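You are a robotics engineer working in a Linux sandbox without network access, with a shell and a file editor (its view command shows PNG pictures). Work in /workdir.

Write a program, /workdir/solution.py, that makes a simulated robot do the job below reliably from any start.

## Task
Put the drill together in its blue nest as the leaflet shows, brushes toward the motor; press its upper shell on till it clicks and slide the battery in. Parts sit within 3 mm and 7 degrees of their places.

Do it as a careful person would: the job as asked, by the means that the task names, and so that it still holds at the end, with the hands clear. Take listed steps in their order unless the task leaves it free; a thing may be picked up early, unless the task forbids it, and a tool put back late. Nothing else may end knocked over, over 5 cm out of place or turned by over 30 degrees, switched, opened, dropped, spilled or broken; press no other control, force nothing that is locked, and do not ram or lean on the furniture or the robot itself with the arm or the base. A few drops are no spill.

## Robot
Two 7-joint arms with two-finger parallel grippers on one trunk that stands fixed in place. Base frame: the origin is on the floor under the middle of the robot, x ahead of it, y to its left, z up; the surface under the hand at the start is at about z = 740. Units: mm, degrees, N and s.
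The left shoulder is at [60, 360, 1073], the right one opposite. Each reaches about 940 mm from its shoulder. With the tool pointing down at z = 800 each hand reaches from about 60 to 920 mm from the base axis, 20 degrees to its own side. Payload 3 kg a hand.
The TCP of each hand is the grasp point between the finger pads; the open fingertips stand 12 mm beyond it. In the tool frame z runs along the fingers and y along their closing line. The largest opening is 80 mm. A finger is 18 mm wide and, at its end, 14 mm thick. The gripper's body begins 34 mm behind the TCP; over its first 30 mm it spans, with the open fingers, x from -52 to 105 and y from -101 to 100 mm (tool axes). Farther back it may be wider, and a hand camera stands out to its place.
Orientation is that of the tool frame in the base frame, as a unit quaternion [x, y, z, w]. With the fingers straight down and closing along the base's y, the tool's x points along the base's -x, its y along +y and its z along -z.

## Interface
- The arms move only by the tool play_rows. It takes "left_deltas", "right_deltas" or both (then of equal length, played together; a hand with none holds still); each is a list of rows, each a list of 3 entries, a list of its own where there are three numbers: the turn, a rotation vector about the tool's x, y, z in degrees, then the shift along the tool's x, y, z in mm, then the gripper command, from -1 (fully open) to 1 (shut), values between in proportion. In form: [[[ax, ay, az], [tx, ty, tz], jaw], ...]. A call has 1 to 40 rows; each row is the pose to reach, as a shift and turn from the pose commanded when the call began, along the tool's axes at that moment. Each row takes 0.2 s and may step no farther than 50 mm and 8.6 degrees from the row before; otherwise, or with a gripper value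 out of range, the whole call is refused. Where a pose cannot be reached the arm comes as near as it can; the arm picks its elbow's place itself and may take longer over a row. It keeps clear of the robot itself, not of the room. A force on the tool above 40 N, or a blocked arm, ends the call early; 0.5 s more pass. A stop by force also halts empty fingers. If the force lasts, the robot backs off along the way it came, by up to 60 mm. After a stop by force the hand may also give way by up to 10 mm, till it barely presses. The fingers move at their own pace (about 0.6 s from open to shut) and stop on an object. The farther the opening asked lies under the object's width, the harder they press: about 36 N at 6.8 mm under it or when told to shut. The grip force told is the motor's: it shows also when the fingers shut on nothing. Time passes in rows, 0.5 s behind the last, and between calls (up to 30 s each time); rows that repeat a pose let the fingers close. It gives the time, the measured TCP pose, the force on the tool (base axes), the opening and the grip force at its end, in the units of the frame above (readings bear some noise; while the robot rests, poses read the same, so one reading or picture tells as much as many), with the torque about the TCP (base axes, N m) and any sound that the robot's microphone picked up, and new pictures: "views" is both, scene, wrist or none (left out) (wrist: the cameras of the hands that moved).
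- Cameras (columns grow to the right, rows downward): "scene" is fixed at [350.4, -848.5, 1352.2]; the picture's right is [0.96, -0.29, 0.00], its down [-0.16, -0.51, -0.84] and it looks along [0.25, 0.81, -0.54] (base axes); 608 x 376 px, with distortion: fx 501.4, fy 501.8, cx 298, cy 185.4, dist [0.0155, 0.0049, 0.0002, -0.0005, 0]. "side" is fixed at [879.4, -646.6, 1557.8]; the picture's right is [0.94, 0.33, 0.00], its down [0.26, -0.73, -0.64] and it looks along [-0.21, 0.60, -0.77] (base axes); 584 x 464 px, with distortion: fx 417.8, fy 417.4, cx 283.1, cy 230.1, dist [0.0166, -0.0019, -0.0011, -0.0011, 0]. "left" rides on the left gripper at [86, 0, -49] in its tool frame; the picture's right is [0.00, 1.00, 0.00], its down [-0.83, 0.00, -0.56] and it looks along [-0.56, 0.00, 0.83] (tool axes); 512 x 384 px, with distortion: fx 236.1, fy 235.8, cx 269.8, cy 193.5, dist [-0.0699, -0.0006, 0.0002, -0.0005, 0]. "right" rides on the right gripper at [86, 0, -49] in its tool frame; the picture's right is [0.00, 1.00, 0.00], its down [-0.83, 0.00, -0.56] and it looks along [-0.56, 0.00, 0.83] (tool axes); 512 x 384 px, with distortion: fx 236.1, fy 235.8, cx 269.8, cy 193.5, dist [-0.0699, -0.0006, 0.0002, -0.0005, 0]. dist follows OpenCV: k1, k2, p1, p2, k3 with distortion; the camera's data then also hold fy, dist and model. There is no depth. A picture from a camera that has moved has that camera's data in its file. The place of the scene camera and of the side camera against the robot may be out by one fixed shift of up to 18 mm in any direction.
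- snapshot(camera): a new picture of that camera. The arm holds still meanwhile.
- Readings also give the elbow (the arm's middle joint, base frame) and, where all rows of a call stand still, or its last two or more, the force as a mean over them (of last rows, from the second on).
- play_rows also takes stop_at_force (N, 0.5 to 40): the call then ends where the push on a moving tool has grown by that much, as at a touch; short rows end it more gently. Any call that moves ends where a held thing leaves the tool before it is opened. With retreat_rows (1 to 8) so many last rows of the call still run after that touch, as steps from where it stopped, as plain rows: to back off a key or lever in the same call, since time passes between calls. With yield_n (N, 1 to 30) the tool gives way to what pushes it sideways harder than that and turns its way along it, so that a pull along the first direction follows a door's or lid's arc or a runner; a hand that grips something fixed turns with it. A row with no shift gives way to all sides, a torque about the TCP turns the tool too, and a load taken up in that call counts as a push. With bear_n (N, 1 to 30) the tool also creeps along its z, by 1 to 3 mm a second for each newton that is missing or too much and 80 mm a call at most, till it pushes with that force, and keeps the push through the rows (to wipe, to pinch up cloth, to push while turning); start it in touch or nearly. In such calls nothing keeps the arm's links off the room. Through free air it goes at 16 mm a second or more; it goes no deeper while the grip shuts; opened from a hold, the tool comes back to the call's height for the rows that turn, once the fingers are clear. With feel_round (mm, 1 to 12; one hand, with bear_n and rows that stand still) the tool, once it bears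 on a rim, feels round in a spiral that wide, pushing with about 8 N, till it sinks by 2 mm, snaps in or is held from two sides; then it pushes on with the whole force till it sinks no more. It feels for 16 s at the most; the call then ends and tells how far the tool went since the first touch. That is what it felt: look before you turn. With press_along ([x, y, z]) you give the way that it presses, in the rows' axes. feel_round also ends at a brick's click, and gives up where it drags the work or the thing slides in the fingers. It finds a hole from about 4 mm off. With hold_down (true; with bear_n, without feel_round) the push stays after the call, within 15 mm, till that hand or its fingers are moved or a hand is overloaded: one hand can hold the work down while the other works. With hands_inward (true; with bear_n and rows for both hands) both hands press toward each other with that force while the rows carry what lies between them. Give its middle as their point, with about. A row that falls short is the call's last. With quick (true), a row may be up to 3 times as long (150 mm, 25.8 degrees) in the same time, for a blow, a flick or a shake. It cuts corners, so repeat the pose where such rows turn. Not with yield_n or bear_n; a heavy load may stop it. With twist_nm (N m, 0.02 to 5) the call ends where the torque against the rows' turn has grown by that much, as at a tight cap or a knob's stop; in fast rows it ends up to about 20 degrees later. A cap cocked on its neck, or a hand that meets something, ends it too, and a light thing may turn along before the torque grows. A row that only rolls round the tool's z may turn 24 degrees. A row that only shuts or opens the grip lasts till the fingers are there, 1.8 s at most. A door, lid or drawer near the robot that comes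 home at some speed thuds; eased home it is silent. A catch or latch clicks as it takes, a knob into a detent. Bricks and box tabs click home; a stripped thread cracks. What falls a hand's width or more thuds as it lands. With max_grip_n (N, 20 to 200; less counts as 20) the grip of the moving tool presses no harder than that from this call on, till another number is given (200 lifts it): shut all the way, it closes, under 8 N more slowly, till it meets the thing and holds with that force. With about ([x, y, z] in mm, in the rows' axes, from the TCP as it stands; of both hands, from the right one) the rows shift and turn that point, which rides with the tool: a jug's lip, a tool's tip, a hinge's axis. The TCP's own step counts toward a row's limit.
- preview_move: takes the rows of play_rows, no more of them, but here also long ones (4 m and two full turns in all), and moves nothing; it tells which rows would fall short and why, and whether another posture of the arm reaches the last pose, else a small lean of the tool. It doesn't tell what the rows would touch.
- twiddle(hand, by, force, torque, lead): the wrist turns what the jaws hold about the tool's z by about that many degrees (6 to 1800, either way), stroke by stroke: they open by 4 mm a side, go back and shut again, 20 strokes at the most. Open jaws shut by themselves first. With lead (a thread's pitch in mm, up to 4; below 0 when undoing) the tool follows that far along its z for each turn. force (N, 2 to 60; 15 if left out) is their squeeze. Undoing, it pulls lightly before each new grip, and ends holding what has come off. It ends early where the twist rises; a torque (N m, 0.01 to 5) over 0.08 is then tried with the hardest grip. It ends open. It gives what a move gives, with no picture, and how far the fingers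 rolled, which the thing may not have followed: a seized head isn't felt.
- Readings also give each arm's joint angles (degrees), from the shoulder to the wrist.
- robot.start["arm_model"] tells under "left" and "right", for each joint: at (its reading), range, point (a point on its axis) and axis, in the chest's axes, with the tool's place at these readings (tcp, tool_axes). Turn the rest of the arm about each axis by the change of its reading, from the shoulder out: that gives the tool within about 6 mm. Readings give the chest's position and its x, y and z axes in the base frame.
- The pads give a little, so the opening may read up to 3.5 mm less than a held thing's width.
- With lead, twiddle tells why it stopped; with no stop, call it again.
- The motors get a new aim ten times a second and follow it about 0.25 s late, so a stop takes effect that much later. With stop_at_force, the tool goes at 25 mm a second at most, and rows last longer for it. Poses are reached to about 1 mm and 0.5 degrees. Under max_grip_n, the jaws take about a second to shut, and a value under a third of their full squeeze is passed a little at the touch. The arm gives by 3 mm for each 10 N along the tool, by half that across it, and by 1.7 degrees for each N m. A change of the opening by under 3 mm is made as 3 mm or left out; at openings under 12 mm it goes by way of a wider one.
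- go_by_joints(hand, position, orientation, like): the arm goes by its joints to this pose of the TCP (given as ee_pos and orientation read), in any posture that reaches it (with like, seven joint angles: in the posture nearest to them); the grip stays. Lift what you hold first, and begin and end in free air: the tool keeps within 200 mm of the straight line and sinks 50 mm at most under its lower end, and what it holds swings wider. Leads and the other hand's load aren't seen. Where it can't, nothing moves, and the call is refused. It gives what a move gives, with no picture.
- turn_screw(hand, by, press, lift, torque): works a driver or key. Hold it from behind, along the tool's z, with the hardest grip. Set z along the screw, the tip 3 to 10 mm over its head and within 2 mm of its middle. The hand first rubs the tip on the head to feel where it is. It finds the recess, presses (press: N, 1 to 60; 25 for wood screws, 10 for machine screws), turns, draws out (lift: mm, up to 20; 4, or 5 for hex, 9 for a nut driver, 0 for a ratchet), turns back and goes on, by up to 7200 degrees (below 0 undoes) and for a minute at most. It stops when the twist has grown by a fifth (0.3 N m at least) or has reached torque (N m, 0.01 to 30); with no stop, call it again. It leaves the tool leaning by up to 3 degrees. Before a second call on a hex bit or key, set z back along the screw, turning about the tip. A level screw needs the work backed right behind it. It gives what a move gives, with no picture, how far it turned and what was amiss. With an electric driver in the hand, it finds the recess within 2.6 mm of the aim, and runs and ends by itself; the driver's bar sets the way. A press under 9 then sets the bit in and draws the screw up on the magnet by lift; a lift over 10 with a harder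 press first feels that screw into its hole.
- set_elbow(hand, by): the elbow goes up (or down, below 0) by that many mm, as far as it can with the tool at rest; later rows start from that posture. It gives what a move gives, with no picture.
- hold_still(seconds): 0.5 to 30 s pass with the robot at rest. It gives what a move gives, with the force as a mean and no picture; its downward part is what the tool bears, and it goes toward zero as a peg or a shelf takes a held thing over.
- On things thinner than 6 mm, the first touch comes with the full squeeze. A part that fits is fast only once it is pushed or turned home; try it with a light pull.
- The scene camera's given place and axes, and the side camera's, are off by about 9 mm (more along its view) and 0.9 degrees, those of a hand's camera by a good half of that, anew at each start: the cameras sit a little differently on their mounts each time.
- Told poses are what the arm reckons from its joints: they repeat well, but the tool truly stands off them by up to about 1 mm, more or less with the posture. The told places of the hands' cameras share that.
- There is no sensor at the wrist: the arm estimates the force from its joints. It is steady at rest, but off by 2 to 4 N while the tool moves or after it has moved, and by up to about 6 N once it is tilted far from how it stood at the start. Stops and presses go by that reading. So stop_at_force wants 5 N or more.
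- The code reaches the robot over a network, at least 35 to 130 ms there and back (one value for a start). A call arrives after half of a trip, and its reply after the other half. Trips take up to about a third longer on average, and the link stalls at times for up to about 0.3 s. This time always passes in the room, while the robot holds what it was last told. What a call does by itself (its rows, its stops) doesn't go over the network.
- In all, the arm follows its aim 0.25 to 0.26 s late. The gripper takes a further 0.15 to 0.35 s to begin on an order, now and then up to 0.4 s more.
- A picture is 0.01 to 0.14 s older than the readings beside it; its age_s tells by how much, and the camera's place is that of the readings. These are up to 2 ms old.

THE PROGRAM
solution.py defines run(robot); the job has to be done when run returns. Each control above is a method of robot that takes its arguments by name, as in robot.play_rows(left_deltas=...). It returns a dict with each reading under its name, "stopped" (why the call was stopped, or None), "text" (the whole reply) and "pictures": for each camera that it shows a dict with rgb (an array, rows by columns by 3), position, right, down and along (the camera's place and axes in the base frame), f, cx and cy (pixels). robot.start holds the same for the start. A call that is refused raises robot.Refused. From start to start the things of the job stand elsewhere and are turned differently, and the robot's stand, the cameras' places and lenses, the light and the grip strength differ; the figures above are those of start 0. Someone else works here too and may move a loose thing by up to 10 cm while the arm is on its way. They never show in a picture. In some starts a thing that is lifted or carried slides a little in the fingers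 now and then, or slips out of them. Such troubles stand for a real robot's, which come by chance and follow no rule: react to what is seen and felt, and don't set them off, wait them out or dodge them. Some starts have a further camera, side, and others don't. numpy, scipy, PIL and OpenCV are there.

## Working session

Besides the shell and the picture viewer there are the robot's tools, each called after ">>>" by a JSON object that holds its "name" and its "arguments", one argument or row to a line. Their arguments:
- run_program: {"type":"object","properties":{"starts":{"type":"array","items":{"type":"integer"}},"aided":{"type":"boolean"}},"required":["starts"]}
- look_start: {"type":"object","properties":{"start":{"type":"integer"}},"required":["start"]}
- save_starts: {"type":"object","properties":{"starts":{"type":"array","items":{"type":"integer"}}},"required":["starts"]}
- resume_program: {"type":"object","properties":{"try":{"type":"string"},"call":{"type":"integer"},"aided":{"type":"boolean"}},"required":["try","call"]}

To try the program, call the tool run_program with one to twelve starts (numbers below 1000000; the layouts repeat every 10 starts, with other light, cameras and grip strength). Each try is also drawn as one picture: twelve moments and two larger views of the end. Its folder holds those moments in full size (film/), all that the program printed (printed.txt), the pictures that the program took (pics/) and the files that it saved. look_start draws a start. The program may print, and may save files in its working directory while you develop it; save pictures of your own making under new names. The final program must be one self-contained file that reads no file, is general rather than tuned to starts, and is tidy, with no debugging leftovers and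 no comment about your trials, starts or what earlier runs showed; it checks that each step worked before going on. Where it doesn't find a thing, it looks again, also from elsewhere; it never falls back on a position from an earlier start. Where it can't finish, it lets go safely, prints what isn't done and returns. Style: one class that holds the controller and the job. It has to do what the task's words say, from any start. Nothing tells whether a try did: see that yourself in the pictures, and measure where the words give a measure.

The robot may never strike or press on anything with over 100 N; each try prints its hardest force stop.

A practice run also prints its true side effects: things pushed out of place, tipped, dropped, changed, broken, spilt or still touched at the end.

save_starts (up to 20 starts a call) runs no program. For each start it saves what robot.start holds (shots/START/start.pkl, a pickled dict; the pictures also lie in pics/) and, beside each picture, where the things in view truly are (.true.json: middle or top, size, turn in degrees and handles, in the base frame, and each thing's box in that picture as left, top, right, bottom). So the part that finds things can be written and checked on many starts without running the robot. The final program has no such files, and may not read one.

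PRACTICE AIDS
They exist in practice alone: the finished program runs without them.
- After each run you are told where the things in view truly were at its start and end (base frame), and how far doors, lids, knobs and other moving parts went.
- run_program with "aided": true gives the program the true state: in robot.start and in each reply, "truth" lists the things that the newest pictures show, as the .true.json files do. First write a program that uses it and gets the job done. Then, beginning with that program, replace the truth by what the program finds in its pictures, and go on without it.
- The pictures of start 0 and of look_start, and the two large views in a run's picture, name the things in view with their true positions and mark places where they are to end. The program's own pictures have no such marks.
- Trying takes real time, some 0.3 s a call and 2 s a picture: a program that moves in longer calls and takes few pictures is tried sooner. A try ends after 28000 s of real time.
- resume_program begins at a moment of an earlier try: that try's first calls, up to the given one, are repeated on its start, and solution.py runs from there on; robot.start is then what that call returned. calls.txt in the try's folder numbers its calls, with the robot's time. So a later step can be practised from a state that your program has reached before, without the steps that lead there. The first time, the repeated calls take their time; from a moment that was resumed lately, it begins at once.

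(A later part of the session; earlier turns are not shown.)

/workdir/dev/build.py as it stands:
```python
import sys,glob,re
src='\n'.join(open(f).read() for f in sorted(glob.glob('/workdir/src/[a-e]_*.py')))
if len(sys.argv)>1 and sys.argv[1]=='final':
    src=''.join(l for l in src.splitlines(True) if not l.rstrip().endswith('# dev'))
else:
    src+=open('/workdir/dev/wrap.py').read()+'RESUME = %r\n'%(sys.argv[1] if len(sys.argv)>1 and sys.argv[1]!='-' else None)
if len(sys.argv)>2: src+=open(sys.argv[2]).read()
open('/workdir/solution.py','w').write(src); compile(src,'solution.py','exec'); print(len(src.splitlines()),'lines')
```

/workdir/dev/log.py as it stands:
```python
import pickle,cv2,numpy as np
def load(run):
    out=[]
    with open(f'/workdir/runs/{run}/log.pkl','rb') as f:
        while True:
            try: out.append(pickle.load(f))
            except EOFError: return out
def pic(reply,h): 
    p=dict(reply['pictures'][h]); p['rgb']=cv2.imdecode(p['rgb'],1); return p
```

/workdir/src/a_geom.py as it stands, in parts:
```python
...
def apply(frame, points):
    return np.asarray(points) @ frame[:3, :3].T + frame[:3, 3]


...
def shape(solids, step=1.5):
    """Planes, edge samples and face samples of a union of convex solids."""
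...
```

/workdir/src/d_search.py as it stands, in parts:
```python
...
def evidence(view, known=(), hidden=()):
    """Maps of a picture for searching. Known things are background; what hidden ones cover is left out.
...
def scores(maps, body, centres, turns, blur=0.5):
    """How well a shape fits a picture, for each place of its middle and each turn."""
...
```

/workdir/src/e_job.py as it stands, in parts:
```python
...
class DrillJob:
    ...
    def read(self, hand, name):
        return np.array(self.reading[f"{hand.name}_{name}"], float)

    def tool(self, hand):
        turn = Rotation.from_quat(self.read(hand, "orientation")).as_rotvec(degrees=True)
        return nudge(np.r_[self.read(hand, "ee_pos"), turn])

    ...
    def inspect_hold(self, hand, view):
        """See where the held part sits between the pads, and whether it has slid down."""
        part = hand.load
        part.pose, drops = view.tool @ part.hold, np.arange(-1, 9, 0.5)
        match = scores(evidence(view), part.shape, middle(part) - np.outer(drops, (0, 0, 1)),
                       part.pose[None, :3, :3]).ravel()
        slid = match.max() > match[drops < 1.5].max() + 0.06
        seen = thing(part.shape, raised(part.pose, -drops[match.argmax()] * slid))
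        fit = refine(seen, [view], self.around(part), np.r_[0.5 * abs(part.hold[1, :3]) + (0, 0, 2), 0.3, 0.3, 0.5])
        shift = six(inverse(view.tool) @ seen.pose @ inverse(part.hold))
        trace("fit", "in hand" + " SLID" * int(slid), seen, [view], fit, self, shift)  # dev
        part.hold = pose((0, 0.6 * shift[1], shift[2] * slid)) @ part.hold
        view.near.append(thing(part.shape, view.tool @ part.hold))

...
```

```bash
cd /workdir; export OMP_NUM_THREADS=1 OPENBLAS_NUM_THREADS=1; cat dev/rv.py; cat > dev/t22.py <<'E'
exec(open('dev/rv.py').read())
for RUN in sys.argv[1:]:
    for h in pickle.load(open(f'/tmp/holds_{RUN}.pkl','rb')):
        v=h.view; v.image=v.image.astype(np.float32); h.shape.templates.clear()
        frame=v.tool@h.hold; drops=np.arange(-1,12.1,.5)
        c=apply(frame,h.shape.middle)-drops[:,None]*[0,0,1]
        out=[]
        for maps in (evidence(v),):
            s=scores(maps,h.shape,c,frame[None,:3,:3]).ravel(); b=s.argmax(); z=s[drops<1.5].max()
            out.append((drops[b],s[b],z))
        if out[0][1]-out[0][2]>0.02 or out[0][2]<.2: print(RUN,h.n,h.name[:8],*['best %.1f %.2f zero %.2f'%o for o in out], ' '.join('%d'%(100*x) for x in s[::2]))
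E
python3 dev/t22.py 019_start0 019_start1 019_start3 024_start4 024_start5 024_start6 024_start7 024_start9
```

```text
# views of a logged run, with the state's calibration
import sys,pickle,glob,time; sys.path.insert(0,'/workdir/dev')
for f in sorted(glob.glob('/workdir/src/[a-e]_*.py')): exec(open(f).read())
exec(open('/workdir/dev/wrap.py').read())
import log
np.set_printoptions(suppress=True,linewidth=170,precision=2)
def sheet(ims,n,name='m'):
    ims=list(ims)+[ims[0]*0]*(-len(ims)%n); cv2.imwrite(f'/workdir/pics/{name}.png',np.vstack([np.hstack(ims[i:i+n]) for i in range(0,len(ims),n)]))
def reply(L,n):
    r=dict([e for e in L if e[0]==n][0][3]); r['pictures']={h:log.pic(r,h) for h in r['pictures']}; return r
def job_at(run,n,L=None):
    L=L or log.load(run); fs=[f for f in sorted(glob.glob(f'/workdir/runs/{run}/state_*.pkl')) if int(f[-7:-4])<=n]
    job=DrillJob.__new__(DrillJob); job.__dict__.update(pickle.load(open(fs[-1],'rb'))[1]); job.L=L
    for it,(k,s) in zip(job.parts,[(k,s) for k in kinds() for s in k.seats]): it.kind,it.shape,it.seat=k,k.shape,s
    for it in [job.table, job.shell, job.plate] + job.cards: it.lost = False
    return job
def view_at(job,n):
    job.reading=reply(job.L,n); h=[h for h in job.hands if h.name in job.reading['pictures']][0]; return job.view(h)
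def crop(v,c,half,its=(),scene=(),n=400,gain=1.0,text=''):
    d=unit(c-v.pose[:3,3]); r=unit(np.cross(v.pose[:3,1],d)); dn=np.cross(d,r); g=np.mgrid[-1:1:n*1j,-1:1:n*1j]*half
    im=cv2.remap(np.clip(v.image[:,:,::-1]*150*gain,0,255).astype(np.uint8),project(v,c+g[1][...,None]*r+g[0][...,None]*dn).astype(np.float32),None,cv2.INTER_CUBIC)
    for it in its:
        q=outline(it,v.pose[:3,3],list(its)+list(scene)+v.near).points-v.pose[:3,3]; q=q/(q@d)[:,None]*length(c-v.pose[:3,3])
        for a,b in zip(q@r,q@dn): cv2.circle(im,(int((a/half+1)*(n-1)*2),int((b/half+1)*(n-1)*2)),3,(0,255,0),-1,cv2.LINE_AA,2)
    cv2.putText(im,str(text),(2,12),0,.45,(0,0,255),1); return im
019_start0 198 reversin best 0.0 0.18 zero 0.18 8 18 12 4 -5 -6 -10 -14 -13 -10 -15 -15 -17 -21
019_start0 200 reversin best 0.0 0.18 zero 0.18 7 17 14 6 -3 -5 -9 -11 -14 -11 -12 -16 -20 -14
019_start0 223 work lig best 0.0 0.14 zero 0.14 3 13 3 0 -1 -4 -1 -5 -5 -6 -5 -8 -8 -11
019_start0 225 work lig best 0.0 0.11 zero 0.11 -2 11 5 0 -1 -1 -1 -1 0 0 1 0 0 -2
019_start0 274 belt cli best 0.0 0.04 zero 0.04 -6 4 -2 -6 -10 -13 -13 -12 -15 -14 -16 -14 -18 -19
019_start0 297 motor best -0.5 0.03 zero 0.03 -7 0 -12 -18 -22 -25 -25 -28 -29 -30 -26 -25 -26 -27
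019_start0 299 motor best -0.5 0.01 zero 0.01 -9 -1 -19 -27 -34 -38 -37 -37 -38 -35 -31 -32 -33 -33
019_start0 318 gear uni best 0.5 0.05 zero 0.05 -7 2 1 -5 -10 -11 -8 -10 -14 -17 -15 -16 -22 -26
019_start0 320 gear uni best 0.5 0.07 zero 0.07 -4 5 7 -1 -7 -4 -2 -4 -5 -6 -2 -3 -8 -13
019_start0 341 terminal best -0.5 0.04 zero 0.04 0 2 -6 -7 -8 -6 -5 -8 -10 -4 -6 -7 -7 -12
019_start0 343 terminal best 0.0 0.07 zero 0.07 3 6 -5 -6 -10 -9 -9 -10 -10 -5 -6 -5 -3 -5
019_start0 365 control  best 3.5 0.74 zero 0.40 39 31 31 44 69 63 35 22 16 17 6 5 0 -6
019_start0 367 control  best 3.5 0.54 zero 0.17 17 12 12 20 43 47 34 20 14 16 15 15 6 -5
019_start0 372 control  best 3.5 0.54 zero 0.18 17 9 11 19 43 44 31 21 14 20 10 5 5 -3
019_start0 379 control  best 7.0 0.57 zero 0.06 1 0 5 16 15 14 17 43 56 32 19 12 11 5
019_start0 389 control  best 6.5 0.53 zero 0.06 4 1 5 16 14 16 19 44 51 28 26 16 11 1
019_start0 394 control  best 6.5 0.53 zero 0.07 0 0 7 16 16 14 18 44 51 29 25 14 12 3
019_start0 398 control  best 7.0 0.55 zero 0.06 2 0 6 18 16 13 17 43 55 30 17 13 11 7
019_start0 402 control  best 6.5 0.55 zero 0.05 1 0 4 15 14 15 18 44 51 25 28 22 14 6
019_start0 408 control  best 7.0 0.51 zero 0.06 2 1 5 16 13 13 17 41 51 30 21 10 8 2
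019_start0 412 control  best 7.0 0.57 zero 0.09 1 1 8 16 16 15 18 44 57 32 19 12 11 6
019_start0 422 control  best 6.5 0.53 zero 0.06 2 0 6 16 15 14 18 42 51 28 25 13 11 4
019_start0 438 control  best 3.5 0.59 zero 0.21 21 17 17 29 54 43 22 18 16 16 13 6 9 0
019_start0 440 control  best 3.5 0.38 zero 0.25 24 18 12 18 33 22 13 6 3 3 0 -3 -7 -13
019_start0 448 control  best 3.5 0.36 zero 0.17 16 14 13 18 31 20 11 5 4 6 4 -13 -13 -14
019_start0 453 control  best 3.5 0.38 zero 0.23 23 17 14 20 33 21 12 7 7 9 1 -3 -6 -10
019_start0 458 control  best 3.5 0.38 zero 0.23 23 16 12 20 32 19 13 8 6 5 0 -4 -9 -20
019_start0 467 control  best 3.5 0.37 zero 0.17 17 13 12 19 29 21 13 8 6 8 0 -2 -11 -14
019_start0 471 control  best 3.5 0.38 zero 0.20 19 14 11 18 31 20 13 9 5 4 -3 -4 -9 -14
019_start0 477 control  best 3.5 0.33 zero 0.14 14 12 12 16 30 18 10 6 6 9 6 -13 -12 -13
019_start0 483 control  best 3.5 0.37 zero 0.17 16 13 12 18 31 19 12 8 7 7 1 -6 -12 -14
019_start0 492 control  best 3.5 0.33 zero 0.13 13 11 11 16 28 20 12 6 5 11 5 -11 -12 -15
019_start0 498 control  best 3.5 0.34 zero 0.13 12 10 11 16 25 19 14 9 6 13 -2 -12 -11 -15
019_start0 586 upper sh best 0.5 0.13 zero 0.13 10 12 10 10 8 6 4 5 4 4 4 3 3 4
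019_start0 588 upper sh best 0.5 0.12 zero 0.12 9 11 10 11 8 9 8 7 7 7 8 9 10 9
019_start1 116 reversin best 0.0 0.18 zero 0.18 6 17 13 4 -5 -9 -10 -10 -13 -12 -13 -19 -22 -26
019_start1 118 reversin best 0.0 0.20 zero 0.20 6 19 15 7 1 -5 -6 -5 -8 -10 -11 -15 -18 -19
019_start1 139 work lig best -1.0 0.13 zero 0.13 13 5 5 4 2 4 5 6 2 2 1 0 -2 -5
019_start1 152 work lig best 0.0 0.20 zero 0.20 10 19 15 10 10 8 6 5 6 6 8 6 5 5
019_start1 154 work lig best 0.0 0.12 zero 0.12 2 11 7 0 -3 -2 -2 -5 -6 -6 -5 -5 -10 -15
019_start1 156 work lig best 0.0 0.08 zero 0.08 -4 8 2 -3 -7 -3 -2 -3 -2 -2 2 3 -1 -1
019_start1 195 belt cli best -0.5 0.15 zero 0.15 8 15 5 4 0 1 0 -2 -2 -5 -2 -2 -6 -2
019_start1 197 belt cli best -0.5 -0.07 zero -0.07 -13 -6 -17 -17 -18 -18 -17 -16 -16 -17 -12 -14 -17 -15
019_start1 199 belt cli best -0.5 -0.13 zero -0.13 -20 -15 -24 -25 -26 -24 -27 -26 -23 -26 -25 -24 -28 -29
019_start1 207 belt cli best -0.5 -0.09 zero -0.09 -18 -11 -21 -21 -21 -21 -26 -24 -20 -26 -22 -18 -27 -26
019_start1 273 gear uni best 0.0 0.18 zero 0.18 6 17 17 6 5 5 1 3 1 0 0 -4 -4 -7
019_start1 275 gear uni best 0.0 0.02 zero 0.02 -7 2 -1 -8 -5 -10 -13 -12 -16 -17 -20 -24 -22 -26
019_start1 277 gear uni best 0.0 0.02 zero 0.02 -12 1 -1 -6 -9 -16 -16 -18 -20 -24 -24 -26 -27 -26
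019_start1 295 terminal best -0.5 0.05 zero 0.05 0 1 -8 -1 -4 -8 -9 -10 -5 -3 -9 -7 -4 0
019_start1 297 terminal best -0.5 0.02 zero 0.02 0 -2 -10 -11 -8 -7 -11 -11 -12 -6 -10 -9 -7 -8
019_start1 371 capacito best 0.0 0.11 zero 0.11 8 10 -3 -9 -15 -18 -17 -14 -16 -16 -17 -20 -16 -12
019_start1 431 upper sh best 0.5 0.14 zero 0.14 12 12 12 9 4 4 6 4 4 0 4 4 4 3
019_start1 433 upper sh best -1.0 0.15 zero 0.15 14 11 13 11 7 6 8 9 7 7 11 11 10 10
019_start3 118 reversin best 0.5 0.17 zero 0.17 6 13 15 4 0 0 -1 -2 -4 -1 0 1 -5 -4
019_start3 120 reversin best 0.5 0.08 zero 0.08 -3 5 6 -3 -3 -3 -1 0 -1 3 3 3 0 2
019_start3 135 work lig best 0.5 0.19 zero 0.19 4 17 15 8 6 8 8 4 0 -8 -8 -10 -13 -11
019_start3 139 work lig best 0.0 0.04 zero 0.04 -9 3 -7 -8 -13 -13 -11 -18 -15 -19 -27 -29 -27 -23
019_start3 180 belt cli best 0.0 0.04 zero 0.04 -3 4 -6 -4 -9 -14 -13 -14 -16 -17 -16 -16 -21 -18
019_start3 218 motor best 0.0 0.05 zero 0.05 -8 5 -13 -20 -22 -24 -24 -26 -25 -29 -28 -26 -31 -30
019_start3 220 motor best 0.0 0.06 zero 0.06 -11 6 -19 -29 -32 -34 -33 -35 -33 -35 -29 -30 -33 -33
019_start3 241 gear uni best 0.0 0.06 zero 0.06 -3 6 4 0 -4 -14 -15 -11 -11 -8 -12 -10 -8 -9
019_start3 243 gear uni best 0.0 0.03 zero 0.03 -2 3 -2 -5 -10 -19 -20 -14 -13 -16 -22 -21 -21 -22
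019_start3 274 terminal best 0.5 0.10 zero 0.10 0 9 3 -4 -3 -6 -5 -1 -7 -5 -1 -6 -10 -10
019_start3 276 terminal best 0.5 0.07 zero 0.07 -6 6 1 -8 -7 -12 -14 -10 -13 -10 -4 -8 -11 -4
019_start3 297 control  best 3.0 0.55 zero 0.16 12 15 15 38 55 32 29 26 18 8 12 14 4 -5
019_start3 303 control  best 3.0 0.56 zero 0.16 11 14 16 39 55 30 28 26 17 13 13 13 3 -5
019_start3 308 control  best 3.0 0.55 zero 0.16 11 14 16 38 55 32 29 26 16 8 13 14 3 -6
019_start3 318 control  best 3.0 0.56 zero 0.16 11 15 15 38 55 33 26 29 18 10 12 14 4 -2
019_start3 326 control  best 3.0 0.55 zero 0.15 12 14 15 37 54 30 30 26 17 10 14 16 2 -6
019_start3 332 control  best 2.5 0.53 zero 0.16 12 15 16 38 51 31 22 20 16 13 6 9 0 -6
019_start3 336 control  best 3.0 0.55 zero 0.16 11 14 15 36 54 31 28 26 20 12 9 18 10 -7
019_start3 429 upper sh best 0.0 0.08 zero 0.08 7 7 6 3 1 0 0 0 0 1 0 0 0 1
019_start3 431 upper sh best -1.0 0.10 zero 0.10 9 9 8 4 2 4 2 3 4 5 4 4 5 4
024_start4 56 brush ho best 1.5 0.30 zero 0.23 -8 0 22 26 17 8 1 -1 0 -2 -6 -12 -10 -15
024_start4 108 reversin best 0.5 0.15 zero 0.15 6 14 11 0 -7 -9 -11 -14 -14 -12 -15 -13 -17 -20
024_start4 110 reversin best 0.5 0.17 zero 0.17 4 14 13 1 -6 -8 -9 -12 -14 -11 -14 -20 -22 -25
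024_start4 127 work lig best 0.0 0.18 zero 0.18 11 17 7 3 1 0 0 -1 -3 -1 -3 -7 -9 -12
024_start4 129 work lig best 0.0 0.10 zero 0.10 1 10 2 0 0 0 2 1 -4 -3 -1 -1 -5 -3
024_start5 117 reversin best 0.0 0.17 zero 0.17 13 16 13 0 -4 -8 -10 -15 -15 -11 -16 -16 -22 -23
024_start5 119 reversin best 0.0 0.18 zero 0.18 11 17 15 5 -3 -3 -8 -12 -10 -7 -8 -5 -15 -20
024_start5 154 work lig best -0.5 0.07 zero 0.07 0 4 -2 -4 -7 -8 -9 -12 -16 -11 -10 -17 -19 -20
024_start5 156 work lig best -0.5 -0.01 zero -0.01 -4 -1 -7 -11 -11 -9 -7 -8 -10 -7 -1 -5 -10 -7
024_start5 196 belt cli best 0.5 -0.09 zero -0.09 -24 -12 -16 -19 -19 -19 -21 -20 -19 -26 -22 -23 -26 -25
024_start5 198 belt cli best 0.5 -0.12 zero -0.12 -30 -13 -22 -23 -24 -24 -22 -21 -20 -29 -26 -26 -26 -26
024_start5 236 motor best 0.0 0.09 zero 0.09 -10 8 -8 -16 -18 -22 -28 -26 -31 -30 -34 -33 -32 -30
024_start5 238 motor best 0.0 0.10 zero 0.10 -10 10 -9 -20 -22 -28 -32 -31 -32 -32 -34 -34 -32 -33
024_start5 258 gear uni best 1.0 0.02 zero 0.02 -4 -1 1 -7 -5 0 0 -2 -8 -8 -7 -12 -14 -14
024_start5 260 gear uni best 1.0 -0.01 zero -0.01 -7 -2 0 -9 -10 -4 -8 -10 -20 -16 -16 -19 -21 -22
024_start5 279 terminal best 0.0 0.06 zero 0.06 -3 6 2 -6 -8 -7 -9 -9 -11 -12 -11 -12 -12 -14
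024_start5 281 terminal best 0.5 0.03 zero 0.03 -9 2 -2 -10 -13 -13 -16 -15 -14 -15 -13 -10 -6 -5
024_start5 387 battery best 0.0 0.18 zero 0.18 10 17 8 4 4 2 6 7 7 4 1 8 12 6
024_start6 149 work lig best 0.0 0.10 zero 0.10 3 10 -1 -6 -8 -6 -3 -8 -9 -7 -5 -8 -7 -11
024_start6 151 work lig best 0.0 0.05 zero 0.05 -1 4 -4 -9 -11 -9 -6 -9 -9 -6 -3 -4 -7 -5
024_start6 180 belt cli best 0.0 0.16 zero 0.16 11 16 0 2 2 -3 -2 -2 -8 -4 -3 -7 -6 -4
024_start6 182 belt cli best 0.0 0.03 zero 0.03 -6 2 -8 -5 -8 -12 -11 -13 -13 -9 -10 -12 -13 -13
024_start6 205 motor best 0.0 0.07 zero 0.07 -9 7 -6 -14 -20 -22 -26 -28 -30 -31 -32 -36 -35 -33
024_start6 207 motor best 0.0 0.04 zero 0.04 -14 4 -9 -20 -28 -28 -30 -30 -30 -30 -34 -36 -34 -34
024_start6 227 gear uni best 0.0 0.06 zero 0.06 -2 6 5 -5 -7 0 -2 -3 -10 -15 -13 -6 -15 -17
024_start6 229 gear uni best 0.0 0.08 zero 0.08 0 8 4 -5 -6 -4 -4 -6 -12 -16 -13 -9 -15 -20
024_start6 250 terminal best 0.0 0.11 zero 0.11 6 11 -1 -2 -5 -8 -6 -6 -9 -6 -3 -5 -4 -7
024_start6 252 terminal best 0.0 0.11 zero 0.11 1 10 -1 -4 -6 -12 -5 -7 -9 -7 -4 -5 -3 -1
024_start6 292 capacito best 0.0 0.12 zero 0.12 1 12 0 -8 -13 -16 -18 -15 -12 -17 -17 -14 -14 -12
024_start6 312 trigger  best 0.5 0.16 zero 0.16 13 15 14 5 3 0 0 0 -5 -6 -5 -3 -4 -8
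024_start7 135 reversin best 0.0 0.16 zero 0.16 10 16 8 0 -3 0 -2 -4 -6 -4 0 -4 -4 -7
024_start7 137 reversin best 9.0 0.09 zero 0.05 -5 1 1 -3 -6 0 0 2 -1 5 9 1 0 0
024_start7 155 work lig best 0.5 0.18 zero 0.18 9 15 12 7 3 1 1 0 0 0 0 -3 -3 -11
024_start7 157 work lig best 0.5 0.17 zero 0.17 2 13 11 5 3 2 5 6 5 6 4 4 5 0
024_start7 176 speed sl best 10.0 0.15 zero 0.10 4 8 6 1 5 7 6 9 11 9 10 15 11 12
024_start7 178 speed sl best 10.0 0.11 zero 0.04 -1 4 0 -3 -3 0 -1 0 2 2 4 10 2 2
024_start7 195 belt cli best 0.0 -0.04 zero -0.04 -15 -4 -14 -14 -16 -20 -21 -20 -22 -25 -20 -16 -21 -19
024_start7 197 belt cli best 0.0 -0.08 zero -0.08 -17 -8 -19 -19 -25 -23 -26 -28 -23 -29 -30 -26 -31 -31
024_start7 253 gear uni best 0.0 0.05 zero 0.05 -8 5 3 -7 -11 -5 -3 -8 -12 -15 -15 -15 -14 -23
024_start7 255 gear uni best 0.0 0.10 zero 0.10 0 10 3 -6 -9 -8 -7 -9 -12 -15 -15 -13 -10 -19
024_start7 276 terminal best 0.0 0.07 zero 0.07 0 6 1 -6 -5 -8 -5 -4 -9 -3 -3 -10 -10 -11
024_start7 278 terminal best 0.5 0.10 zero 0.10 1 9 2 -5 -5 -11 -9 -7 -9 -2 0 -6 -3 -3
024_start9 97 dust fil best 3.0 0.58 zero 0.25 13 25 22 26 57 38 23 30 27 13 3 4 5 -4
024_start9 114 reversin best 0.0 0.18 zero 0.18 3 17 12 2 -7 -9 -9 -12 -12 -12 -15 -15 -18 -21
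024_start9 116 reversin best 0.0 0.15 zero 0.15 0 14 10 -1 -9 -11 -8 -9 -13 -11 -14 -21 -21 -24
024_start9 158 speed sl best 9.5 0.22 zero 0.11 6 11 9 6 7 9 9 11 10 13 17 20 16 17
024_start9 160 speed sl best 1.0 0.18 zero 0.18 13 17 18 15 17 10 9 8 7 4 4 2 1 5
024_start9 181 belt cli best 0.0 -0.03 zero -0.03 -12 -2 -9 -11 -11 -15 -12 -11 -10 -12 -8 -9 -13 -10
024_start9 235 motor best 0.0 0.20 zero 0.20 6 19 0 -4 -10 -9 -15 -14 -15 -13 -18 -16 -19 -23
024_start9 266 gear uni best -0.5 -0.07 zero -0.07 -8 -8 -10 -14 -14 -15 -13 -15 -21 -20 -24 -23 -22 -21
024_start9 268 gear uni best -0.5 -0.07 zero -0.07 -11 -8 -8 -16 -14 -13 -12 -13 -18 -15 -21 -20 -21 -24
024_start9 294 terminal best 0.5 0.12 zero 0.12 0 6 7 -1 -6 -3 -2 -2 -4 -2 -5 -8 -6 -8
024_start9 296 terminal best 0.5 0.14 zero 0.14 0 6 8 -3 -5 -5 -8 -7 -12 -4 -5 -8 -7 -3
024_start9 339 capacito best -0.5 0.16 zero 0.16 8 10 -2 -4 -11 -8 -4 -6 -11 -16 -17 -18 -18 -17
024_start9 379 upper sh best 0.0 0.17 zero 0.17 16 17 14 10 8 8 10 7 8 8 11 5 4 2
024_start9 381 upper sh best 0.0 0.18 zero 0.18 16 17 12 10 9 8 10 8 9 9 10 6 5 3
```

```bash
cd /workdir; sed -i 's/np.arange(-1, 9, 0.5)/np.arange(-1, 8, 0.5)/' src/e_job.py; python3 dev/build.py; cat /tmp/b.txt | tail -3
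```

```text
1858 lines
5 | brush:l15(-12>78b) l8 1s | brush:r14(0>0_) r15(-12>78b) r8 29s | dust :r18(-12>78b) r8 1s | rever:r14(-12>78b) l4 1s | work ^:l13(-12>78b_) l13(-12>78b) l1 4s | speed:r9(0>0_) r14(-12>78b) l13 52s | belt :r15(-12>78b) l1 1s | termi:NONE 56s | contr:r9(0>0_) r16(-12>78b) l1 35s | capac:r10(12>5_) l16(-12>78b) l1 8s | trigg:l10(-12>78b) l7 1s | batte:r14(-24>66) r0 0s
6 | brush:r17(-12>78b) r1 1s | brush:l8(-12>-12_) r14(-12>78b) r1 7s | dust :l18(-12>78b) r1 1s | rever:r9(0>0_) l16(-12>78b) r6 13s | work :r11(-10>-12_) r13(-12>78b) r0 58s | speed:r3(0>0_) l13(-12>78b) r4 8s | belt ^:r12(-24>66b_) r14(-12>78b) r0 35s | termi:r14(0>0_) r16(44>-46b) r0 14s | contr:r7(0>0_) r16(-12>78b) r0 8s | capac:r5(0>0u_) r15(-12>78b) r0 13s | trigg^:r11(-12>78b_) r10(-12>78b) r6 3s | batte:r12(-24>66) r0 0s
```

>>> {"name": "run_program", "arguments": {
  "starts": [20,21,22,23,24,28],
  "aided": true
}}

```text
start 20: the program ran to its end; ended at 1267 s after 525 calls; force stops 0; side effects: none; picture: runs/026_start20/film.png
truly, at the start (base frame, mm): gear unit with chuck middle [822.0, 245.0, 760.0], turned -173.0 degrees; drill motor middle [768.0, 60.0, 758.0], turned -47.0 degrees; brass brush holder middle [658.0, 156.0, 752.0], turned 26.0 degrees; brass brush holder middle [881.0, 162.0, 752.0], turned 150.0 degrees; dust filter middle [786.0, -43.0, 753.0], turned 67.0 degrees; red speed slide middle [469.0, 2.0, 751.0], turned -161.0 degrees; white work light middle [567.0, 199.0, 751.0], turned 72.0 degrees; yellow reversing lever middle [499.0, 132.0, 751.0], turned 116.0 degrees; belt clip middle [710.0, 128.0, 751.0], turned -167.0 degrees; trigger switch middle [502.0, 246.0, 756.0], turned 122.0 degrees; blue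 capacitor middle [615.0, 105.0, 755.0], turned -46.0 degrees; green control board middle [781.0, -106.0, 756.0], turned 65.0 degrees; grey terminal block middle [629.0, -236.0, 755.0], turned 25.0 degrees; drill battery middle [404.0, -141.0, 764.0], turned -146.0 degrees; upper drill shell middle [702.0, -358.0, 752.0], turned -6.0 degrees; lower drill shell middle [637.0, -84.0, 758.0], turned -90.0 degrees
truly, at the end (base frame, mm): gear unit with chuck middle [699.0, -7.0, 770.0], turned -89.0 degrees; drill motor middle [699.0, -105.0, 770.0], turned -90.0 degrees; brass brush holder middle [714.0, -124.0, 770.0], turned 90.0 degrees; brass brush holder middle [685.0, -125.0, 770.0], turned -90.0 degrees; dust filter middle [700.0, -146.0, 770.0], turned 90.0 degrees; red speed slide middle [728.0, -43.0, 770.0], turned -90.0 degrees; white work light middle [673.0, -33.0, 770.0], turned 90.0 degrees; yellow reversing lever middle [658.0, -67.0, 769.0], turned 10.0 degrees; belt clip middle [580.0, -134.0, 770.0], turned -170.0 degrees; trigger switch middle [640.0, -85.0, 770.0], turned -80.0 degrees; blue capacitor middle [619.0, -101.0, 769.0], turned -143.0 degrees; green control board middle [604.0, -104.0, 770.0], turned -80.0 degrees; grey terminal block middle [592.0, -106.0, 769.0], turned 100.0 degrees; drill battery middle [550.0, -114.0, 770.0], turned -80.0 degrees; upper drill shell middle [638.0, -83.0, 782.0], turned -90.0 degrees
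Setback: the brush holder stands otherwise than it seemed.
Setback: the brush holder slipped out of the fingers.
Setback: the work light stands otherwise than it seemed.
Setback: the gear unit slipped out of the fingers.
Setback: the trigger switch slipped out of the fingers.
Setback: the trigger switch is not where it was.
Setback: the battery slipped out of the fingers.
The drill is together.
cpu 212 real 750 robot 1267 calls 525

start 21: the program ran to its end; ended at 844 s after 422 calls; force stops 0; side effects: none; picture: runs/026_start21/film.png
truly, at the start (base frame, mm): gear unit with chuck middle [812.0, 172.0, 760.0], turned 37.0 degrees; drill motor middle [854.0, -46.0, 758.0], turned -84.0 degrees; brass brush holder middle [658.0, 97.0, 752.0], turned 88.0 degrees; brass brush holder middle [714.0, 54.0, 752.0], turned 149.0 degrees; dust filter middle [419.0, 7.0, 753.0], turned 9.0 degrees; red speed slide middle [522.0, 23.0, 751.0], turned -19.0 degrees; white work light middle [833.0, -127.0, 751.0], turned 156.0 degrees; yellow reversing lever middle [423.0, -46.0, 751.0], turned 20.0 degrees; belt clip middle [458.0, -222.0, 751.0], turned -54.0 degrees; trigger switch middle [615.0, 121.0, 756.0], turned -88.0 degrees; blue capacitor middle [724.0, 109.0, 755.0], turned 88.0 degrees; green control board middle [833.0, 87.0, 756.0], turned 57.0 degrees; grey terminal block middle [767.0, 79.0, 755.0], turned 39.0 degrees; drill battery middle [558.0, -303.0, 764.0], turned 57.0 degrees; upper drill shell middle [762.0, -393.0, 752.0], turned 96.0 degrees; lower drill shell middle [687.0, -134.0, 758.0], turned -90.0 degrees
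truly, at the end (base frame, mm): gear unit with chuck middle [750.0, -58.0, 770.0], turned -91.0 degrees; drill motor middle [749.0, -155.0, 770.0], turned -91.0 degrees; brass brush holder middle [735.0, -175.0, 770.0], turned -91.0 degrees; brass brush holder middle [763.0, -175.0, 770.0], turned 89.0 degrees; dust filter middle [749.0, -197.0, 770.0], turned -91.0 degrees; red speed slide middle [778.0, -94.0, 770.0], turned -91.0 degrees; white work light middle [723.0, -82.0, 770.0], turned 89.0 degrees; yellow reversing lever middle [708.0, -117.0, 769.0], turned 9.0 degrees; belt clip middle [630.0, -184.0, 770.0], turned -171.0 degrees; trigger switch middle [690.0, -135.0, 770.0], turned -81.0 degrees; blue capacitor middle [669.0, -151.0, 769.0], turned -1.0 degrees; green control board middle [654.0, -154.0, 770.0], turned -81.0 degrees; grey terminal block middle [642.0, -157.0, 769.0], turned -81.0 degrees; drill battery middle [599.0, -163.0, 770.0], turned -81.0 degrees; upper drill shell middle [688.0, -134.0, 782.0], turned -91.0 degrees
The drill is together.
cpu 113 real 554 robot 844 calls 422

start 22: the program ran to its end; ended at 887 s after 415 calls; force stops 0; side effects: none; picture: runs/026_start22/film.png
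truly, at the start (base frame, mm): gear unit with chuck middle [565.0, 190.0, 760.0], turned 149.0 degrees; drill motor middle [480.0, -23.0, 758.0], turned 16.0 degrees; brass brush holder middle [638.0, 279.0, 752.0], turned -54.0 degrees; brass brush holder middle [718.0, 105.0, 752.0], turned 50.0 degrees; dust filter middle [777.0, 169.0, 753.0], turned 44.0 degrees; red speed slide middle [805.0, -93.0, 751.0], turned -48.0 degrees; white work light middle [780.0, -1.0, 751.0], turned -107.0 degrees; yellow reversing lever middle [681.0, 211.0, 751.0], turned -156.0 degrees; belt clip middle [556.0, 100.0, 751.0], turned -138.0 degrees; trigger switch middle [446.0, 121.0, 756.0], turned 61.0 degrees; blue capacitor middle [765.0, 219.0, 755.0], turned 126.0 degrees; green control board middle [491.0, -86.0, 756.0], turned 148.0 degrees; grey terminal block middle [705.0, -197.0, 755.0], turned 171.0 degrees; drill battery middle [474.0, -305.0, 764.0], turned 10.0 degrees; upper drill shell middle [683.0, -328.0, 752.0], turned 8.0 degrees; lower drill shell middle [637.0, -84.0, 758.0], turned -90.0 degrees
truly, at the end (base frame, mm): gear unit with chuck middle [700.0, -8.0, 770.0], turned -90.0 degrees; drill motor middle [699.0, -105.0, 770.0], turned -90.0 degrees; brass brush holder middle [685.0, -125.0, 770.0], turned -90.0 degrees; brass brush holder middle [713.0, -125.0, 770.0], turned 90.0 degrees; dust filter middle [700.0, -147.0, 770.0], turned 90.0 degrees; red speed slide middle [727.0, -43.0, 770.0], turned -90.0 degrees; white work light middle [672.0, -33.0, 770.0], turned 90.0 degrees; yellow reversing lever middle [658.0, -67.0, 769.0], turned 9.0 degrees; belt clip middle [581.0, -134.0, 770.0], turned -171.0 degrees; trigger switch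 middle [639.0, -85.0, 770.0], turned -80.0 degrees; blue capacitor middle [619.0, -102.0, 769.0], turned -103.0 degrees; green control board middle [604.0, -105.0, 770.0], turned 99.0 degrees; grey terminal block middle [592.0, -106.0, 769.0], turned 100.0 degrees; drill battery middle [550.0, -114.0, 770.0], turned -80.0 degrees; upper drill shell middle [638.0, -83.0, 782.0], turned -91.0 degrees
Setback: the work light stands otherwise than it seemed.
Setback: the work light stands otherwise than it seemed.
The drill is together.
cpu 115 real 563 robot 887 calls 415

start 23: the program ran to its end; ended at 797 s after 383 calls; force stops 0; side effects: none; picture: runs/026_start23/film.png
truly, at the start (base frame, mm): gear unit with chuck middle [793.0, 241.0, 760.0], turned -132.0 degrees; drill motor middle [785.0, -132.0, 758.0], turned 15.0 degrees; brass brush holder middle [480.0, 196.0, 752.0], turned 159.0 degrees; brass brush holder middle [652.0, 131.0, 752.0], turned 172.0 degrees; dust filter middle [438.0, 167.0, 753.0], turned -87.0 degrees; red speed slide middle [545.0, 139.0, 751.0], turned 122.0 degrees; white work light middle [771.0, 48.0, 751.0], turned 94.0 degrees; yellow reversing lever middle [695.0, 78.0, 751.0], turned 140.0 degrees; belt clip middle [544.0, 214.0, 751.0], turned 51.0 degrees; trigger switch middle [480.0, -241.0, 756.0], turned 100.0 degrees; blue capacitor middle [589.0, 151.0, 755.0], turned 108.0 degrees; green control board middle [582.0, -313.0, 756.0], turned -62.0 degrees; grey terminal block middle [804.0, 56.0, 755.0], turned 131.0 degrees; drill battery middle [480.0, 38.0, 764.0], turned -100.0 degrees; upper drill shell middle [739.0, -327.0, 752.0], turned -8.0 degrees; lower drill shell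 middle [637.0, -84.0, 758.0], turned -90.0 degrees
truly, at the end (base frame, mm): gear unit with chuck middle [700.0, -8.0, 770.0], turned -90.0 degrees; drill motor middle [700.0, -106.0, 770.0], turned -91.0 degrees; brass brush holder middle [685.0, -125.0, 770.0], turned -91.0 degrees; brass brush holder middle [714.0, -125.0, 770.0], turned 90.0 degrees; dust filter middle [699.0, -146.0, 770.0], turned -91.0 degrees; red speed slide middle [728.0, -44.0, 770.0], turned -91.0 degrees; white work light middle [673.0, -33.0, 770.0], turned 89.0 degrees; yellow reversing lever middle [659.0, -67.0, 769.0], turned 9.0 degrees; belt clip middle [580.0, -134.0, 770.0], turned -171.0 degrees; trigger switch middle [640.0, -86.0, 770.0], turned -81.0 degrees; blue capacitor middle [619.0, -102.0, 769.0], turned 11.0 degrees; grey terminal block middle [591.0, -106.0, 769.0], turned 100.0 degrees; drill battery middle [549.0, -114.0, 770.0], turned -80.0 degrees; upper drill shell middle [638.0, -83.0, 782.0], turned -91.0 degrees
Setback: the brush holder stands otherwise than it seemed.
The drill is together.
cpu 110 real 539 robot 797 calls 383

start 24: the program ran to its end; ended at 818 s after 398 calls; force stops 0; side effects: none; picture: runs/026_start24/film.png
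truly, at the start (base frame, mm): gear unit with chuck middle [778.0, 174.0, 760.0], turned -89.0 degrees; drill motor middle [765.0, 14.0, 758.0], turned 86.0 degrees; brass brush holder middle [555.0, 17.0, 752.0], turned 4.0 degrees; brass brush holder middle [440.0, 90.0, 752.0], turned 134.0 degrees; dust filter middle [626.0, 126.0, 753.0], turned 6.0 degrees; red speed slide middle [790.0, -82.0, 751.0], turned 178.0 degrees; white work light middle [576.0, 63.0, 751.0], turned -180.0 degrees; yellow reversing lever middle [624.0, 56.0, 751.0], turned -1.0 degrees; belt clip middle [685.0, 196.0, 751.0], turned 74.0 degrees; trigger switch middle [572.0, 193.0, 756.0], turned 85.0 degrees; blue capacitor middle [733.0, 115.0, 755.0], turned 112.0 degrees; green control board middle [852.0, -379.0, 756.0], turned 35.0 degrees; grey terminal block middle [487.0, -370.0, 755.0], turned -63.0 degrees; drill battery middle [469.0, -120.0, 764.0], turned 79.0 degrees; upper drill shell middle [661.0, -374.0, 752.0], turned -109.0 degrees; lower drill shell middle [637.0, -134.0, 758.0], turned -90.0 degrees
truly, at the end (base frame, mm): gear unit with chuck middle [700.0, -57.0, 770.0], turned -90.0 degrees; drill motor middle [699.0, -156.0, 770.0], turned -90.0 degrees; brass brush holder middle [713.0, -176.0, 770.0], turned 89.0 degrees; brass brush holder middle [685.0, -175.0, 770.0], turned -90.0 degrees; dust filter middle [699.0, -197.0, 770.0], turned 89.0 degrees; red speed slide middle [727.0, -94.0, 770.0], turned -90.0 degrees; white work light middle [673.0, -83.0, 770.0], turned 89.0 degrees; yellow reversing lever middle [658.0, -117.0, 769.0], turned 9.0 degrees; belt clip middle [579.0, -184.0, 770.0], turned -171.0 degrees; trigger switch middle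 [639.0, -135.0, 770.0], turned -81.0 degrees; blue capacitor middle [618.0, -152.0, 769.0], turned 24.0 degrees; green control board middle [603.0, -155.0, 770.0], turned -81.0 degrees; grey terminal block middle [590.0, -157.0, 769.0], turned 99.0 degrees; drill battery middle [547.0, -164.0, 770.0], turned -80.0 degrees; upper drill shell middle [637.0, -134.0, 782.0], turned -91.0 degrees
The drill is together.
cpu 111 real 545 robot 818 calls 398

start 28: the program ran to its end; ended at 1572 s after 601 calls; force stops 0; side effects: none; picture: runs/026_start28/film.png
truly, at the start (base frame, mm): gear unit with chuck middle [817.0, 234.0, 760.0], turned -37.0 degrees; drill motor middle [759.0, 78.0, 758.0], turned 7.0 degrees; brass brush holder middle [766.0, -215.0, 752.0], turned -62.0 degrees; brass brush holder middle [605.0, 201.0, 752.0], turned -16.0 degrees; dust filter middle [659.0, 121.0, 753.0], turned 164.0 degrees; red speed slide middle [483.0, 87.0, 751.0], turned -174.0 degrees; white work light middle [788.0, 135.0, 751.0], turned -143.0 degrees; yellow reversing lever middle [417.0, 257.0, 751.0], turned 3.0 degrees; belt clip middle [470.0, 206.0, 751.0], turned -32.0 degrees; trigger switch middle [391.0, 82.0, 756.0], turned 33.0 degrees; blue capacitor middle [787.0, -23.0, 755.0], turned 55.0 degrees; green control board middle [699.0, -178.0, 756.0], turned 170.0 degrees; grey terminal block middle [718.0, -362.0, 755.0], turned 45.0 degrees; drill battery middle [437.0, -207.0, 764.0], turned 26.0 degrees; upper drill shell middle [588.0, -319.0, 752.0], turned 11.0 degrees; lower drill shell middle [637.0, -84.0, 758.0], turned -90.0 degrees
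truly, at the end (base frame, mm): gear unit with chuck middle [817.0, 234.0, 760.0], turned -37.0 degrees; drill motor middle [759.0, 78.0, 758.0], turned 7.0 degrees; brass brush holder middle [687.0, -127.0, 770.0], turned -90.0 degrees; brass brush holder middle [714.0, -121.0, 770.0], turned 90.0 degrees; dust filter middle [700.0, -146.0, 770.0], turned -90.0 degrees; red speed slide middle [483.0, 87.0, 751.0], turned -174.0 degrees; white work light middle [788.0, 135.0, 751.0], turned -143.0 degrees; yellow reversing lever middle [629.0, -64.0, 754.0], turned -96.0 degrees; belt clip middle [470.0, 206.0, 751.0], turned -32.0 degrees; trigger switch middle [391.0, 82.0, 756.0], turned 33.0 degrees; blue capacitor middle [787.0, -23.0, 755.0], turned 55.0 degrees; green control board middle [699.0, -178.0, 756.0], turned 170.0 degrees; grey terminal block middle [718.0, -362.0, 755.0], turned 45.0 degrees; drill battery middle [437.0, -207.0, 764.0], turned 26.0 degrees; upper drill shell middle [588.0, -319.0, 752.0], turned 11.0 degrees
Setback: the fingers met something on the way to the reversing lever.
Setback: the fingers met something on the way to the reversing lever.
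Setback: the fingers met something on the way to the reversing lever.
Setback: the fingers met something on the way to the reversing lever.
Setback: the fingers met something on the way to the reversing lever.
Setback: the fingers met something on the way to the reversing lever.
Setback: the reversing lever is not where it was.
Not done: the reversing lever is not in its place; the work light is not in its place; the speed slide is not in its place; the belt clip is not in its place; the motor is not in its place; the gear unit is not in its place; the terminal block is not in its place; the control board is not in its place; the capacitor is not in its place; the trigger switch is not in its place; the upper shell is not in its place; the battery is not in its place.
cpu 404 real 1009 robot 1572 calls 601
```

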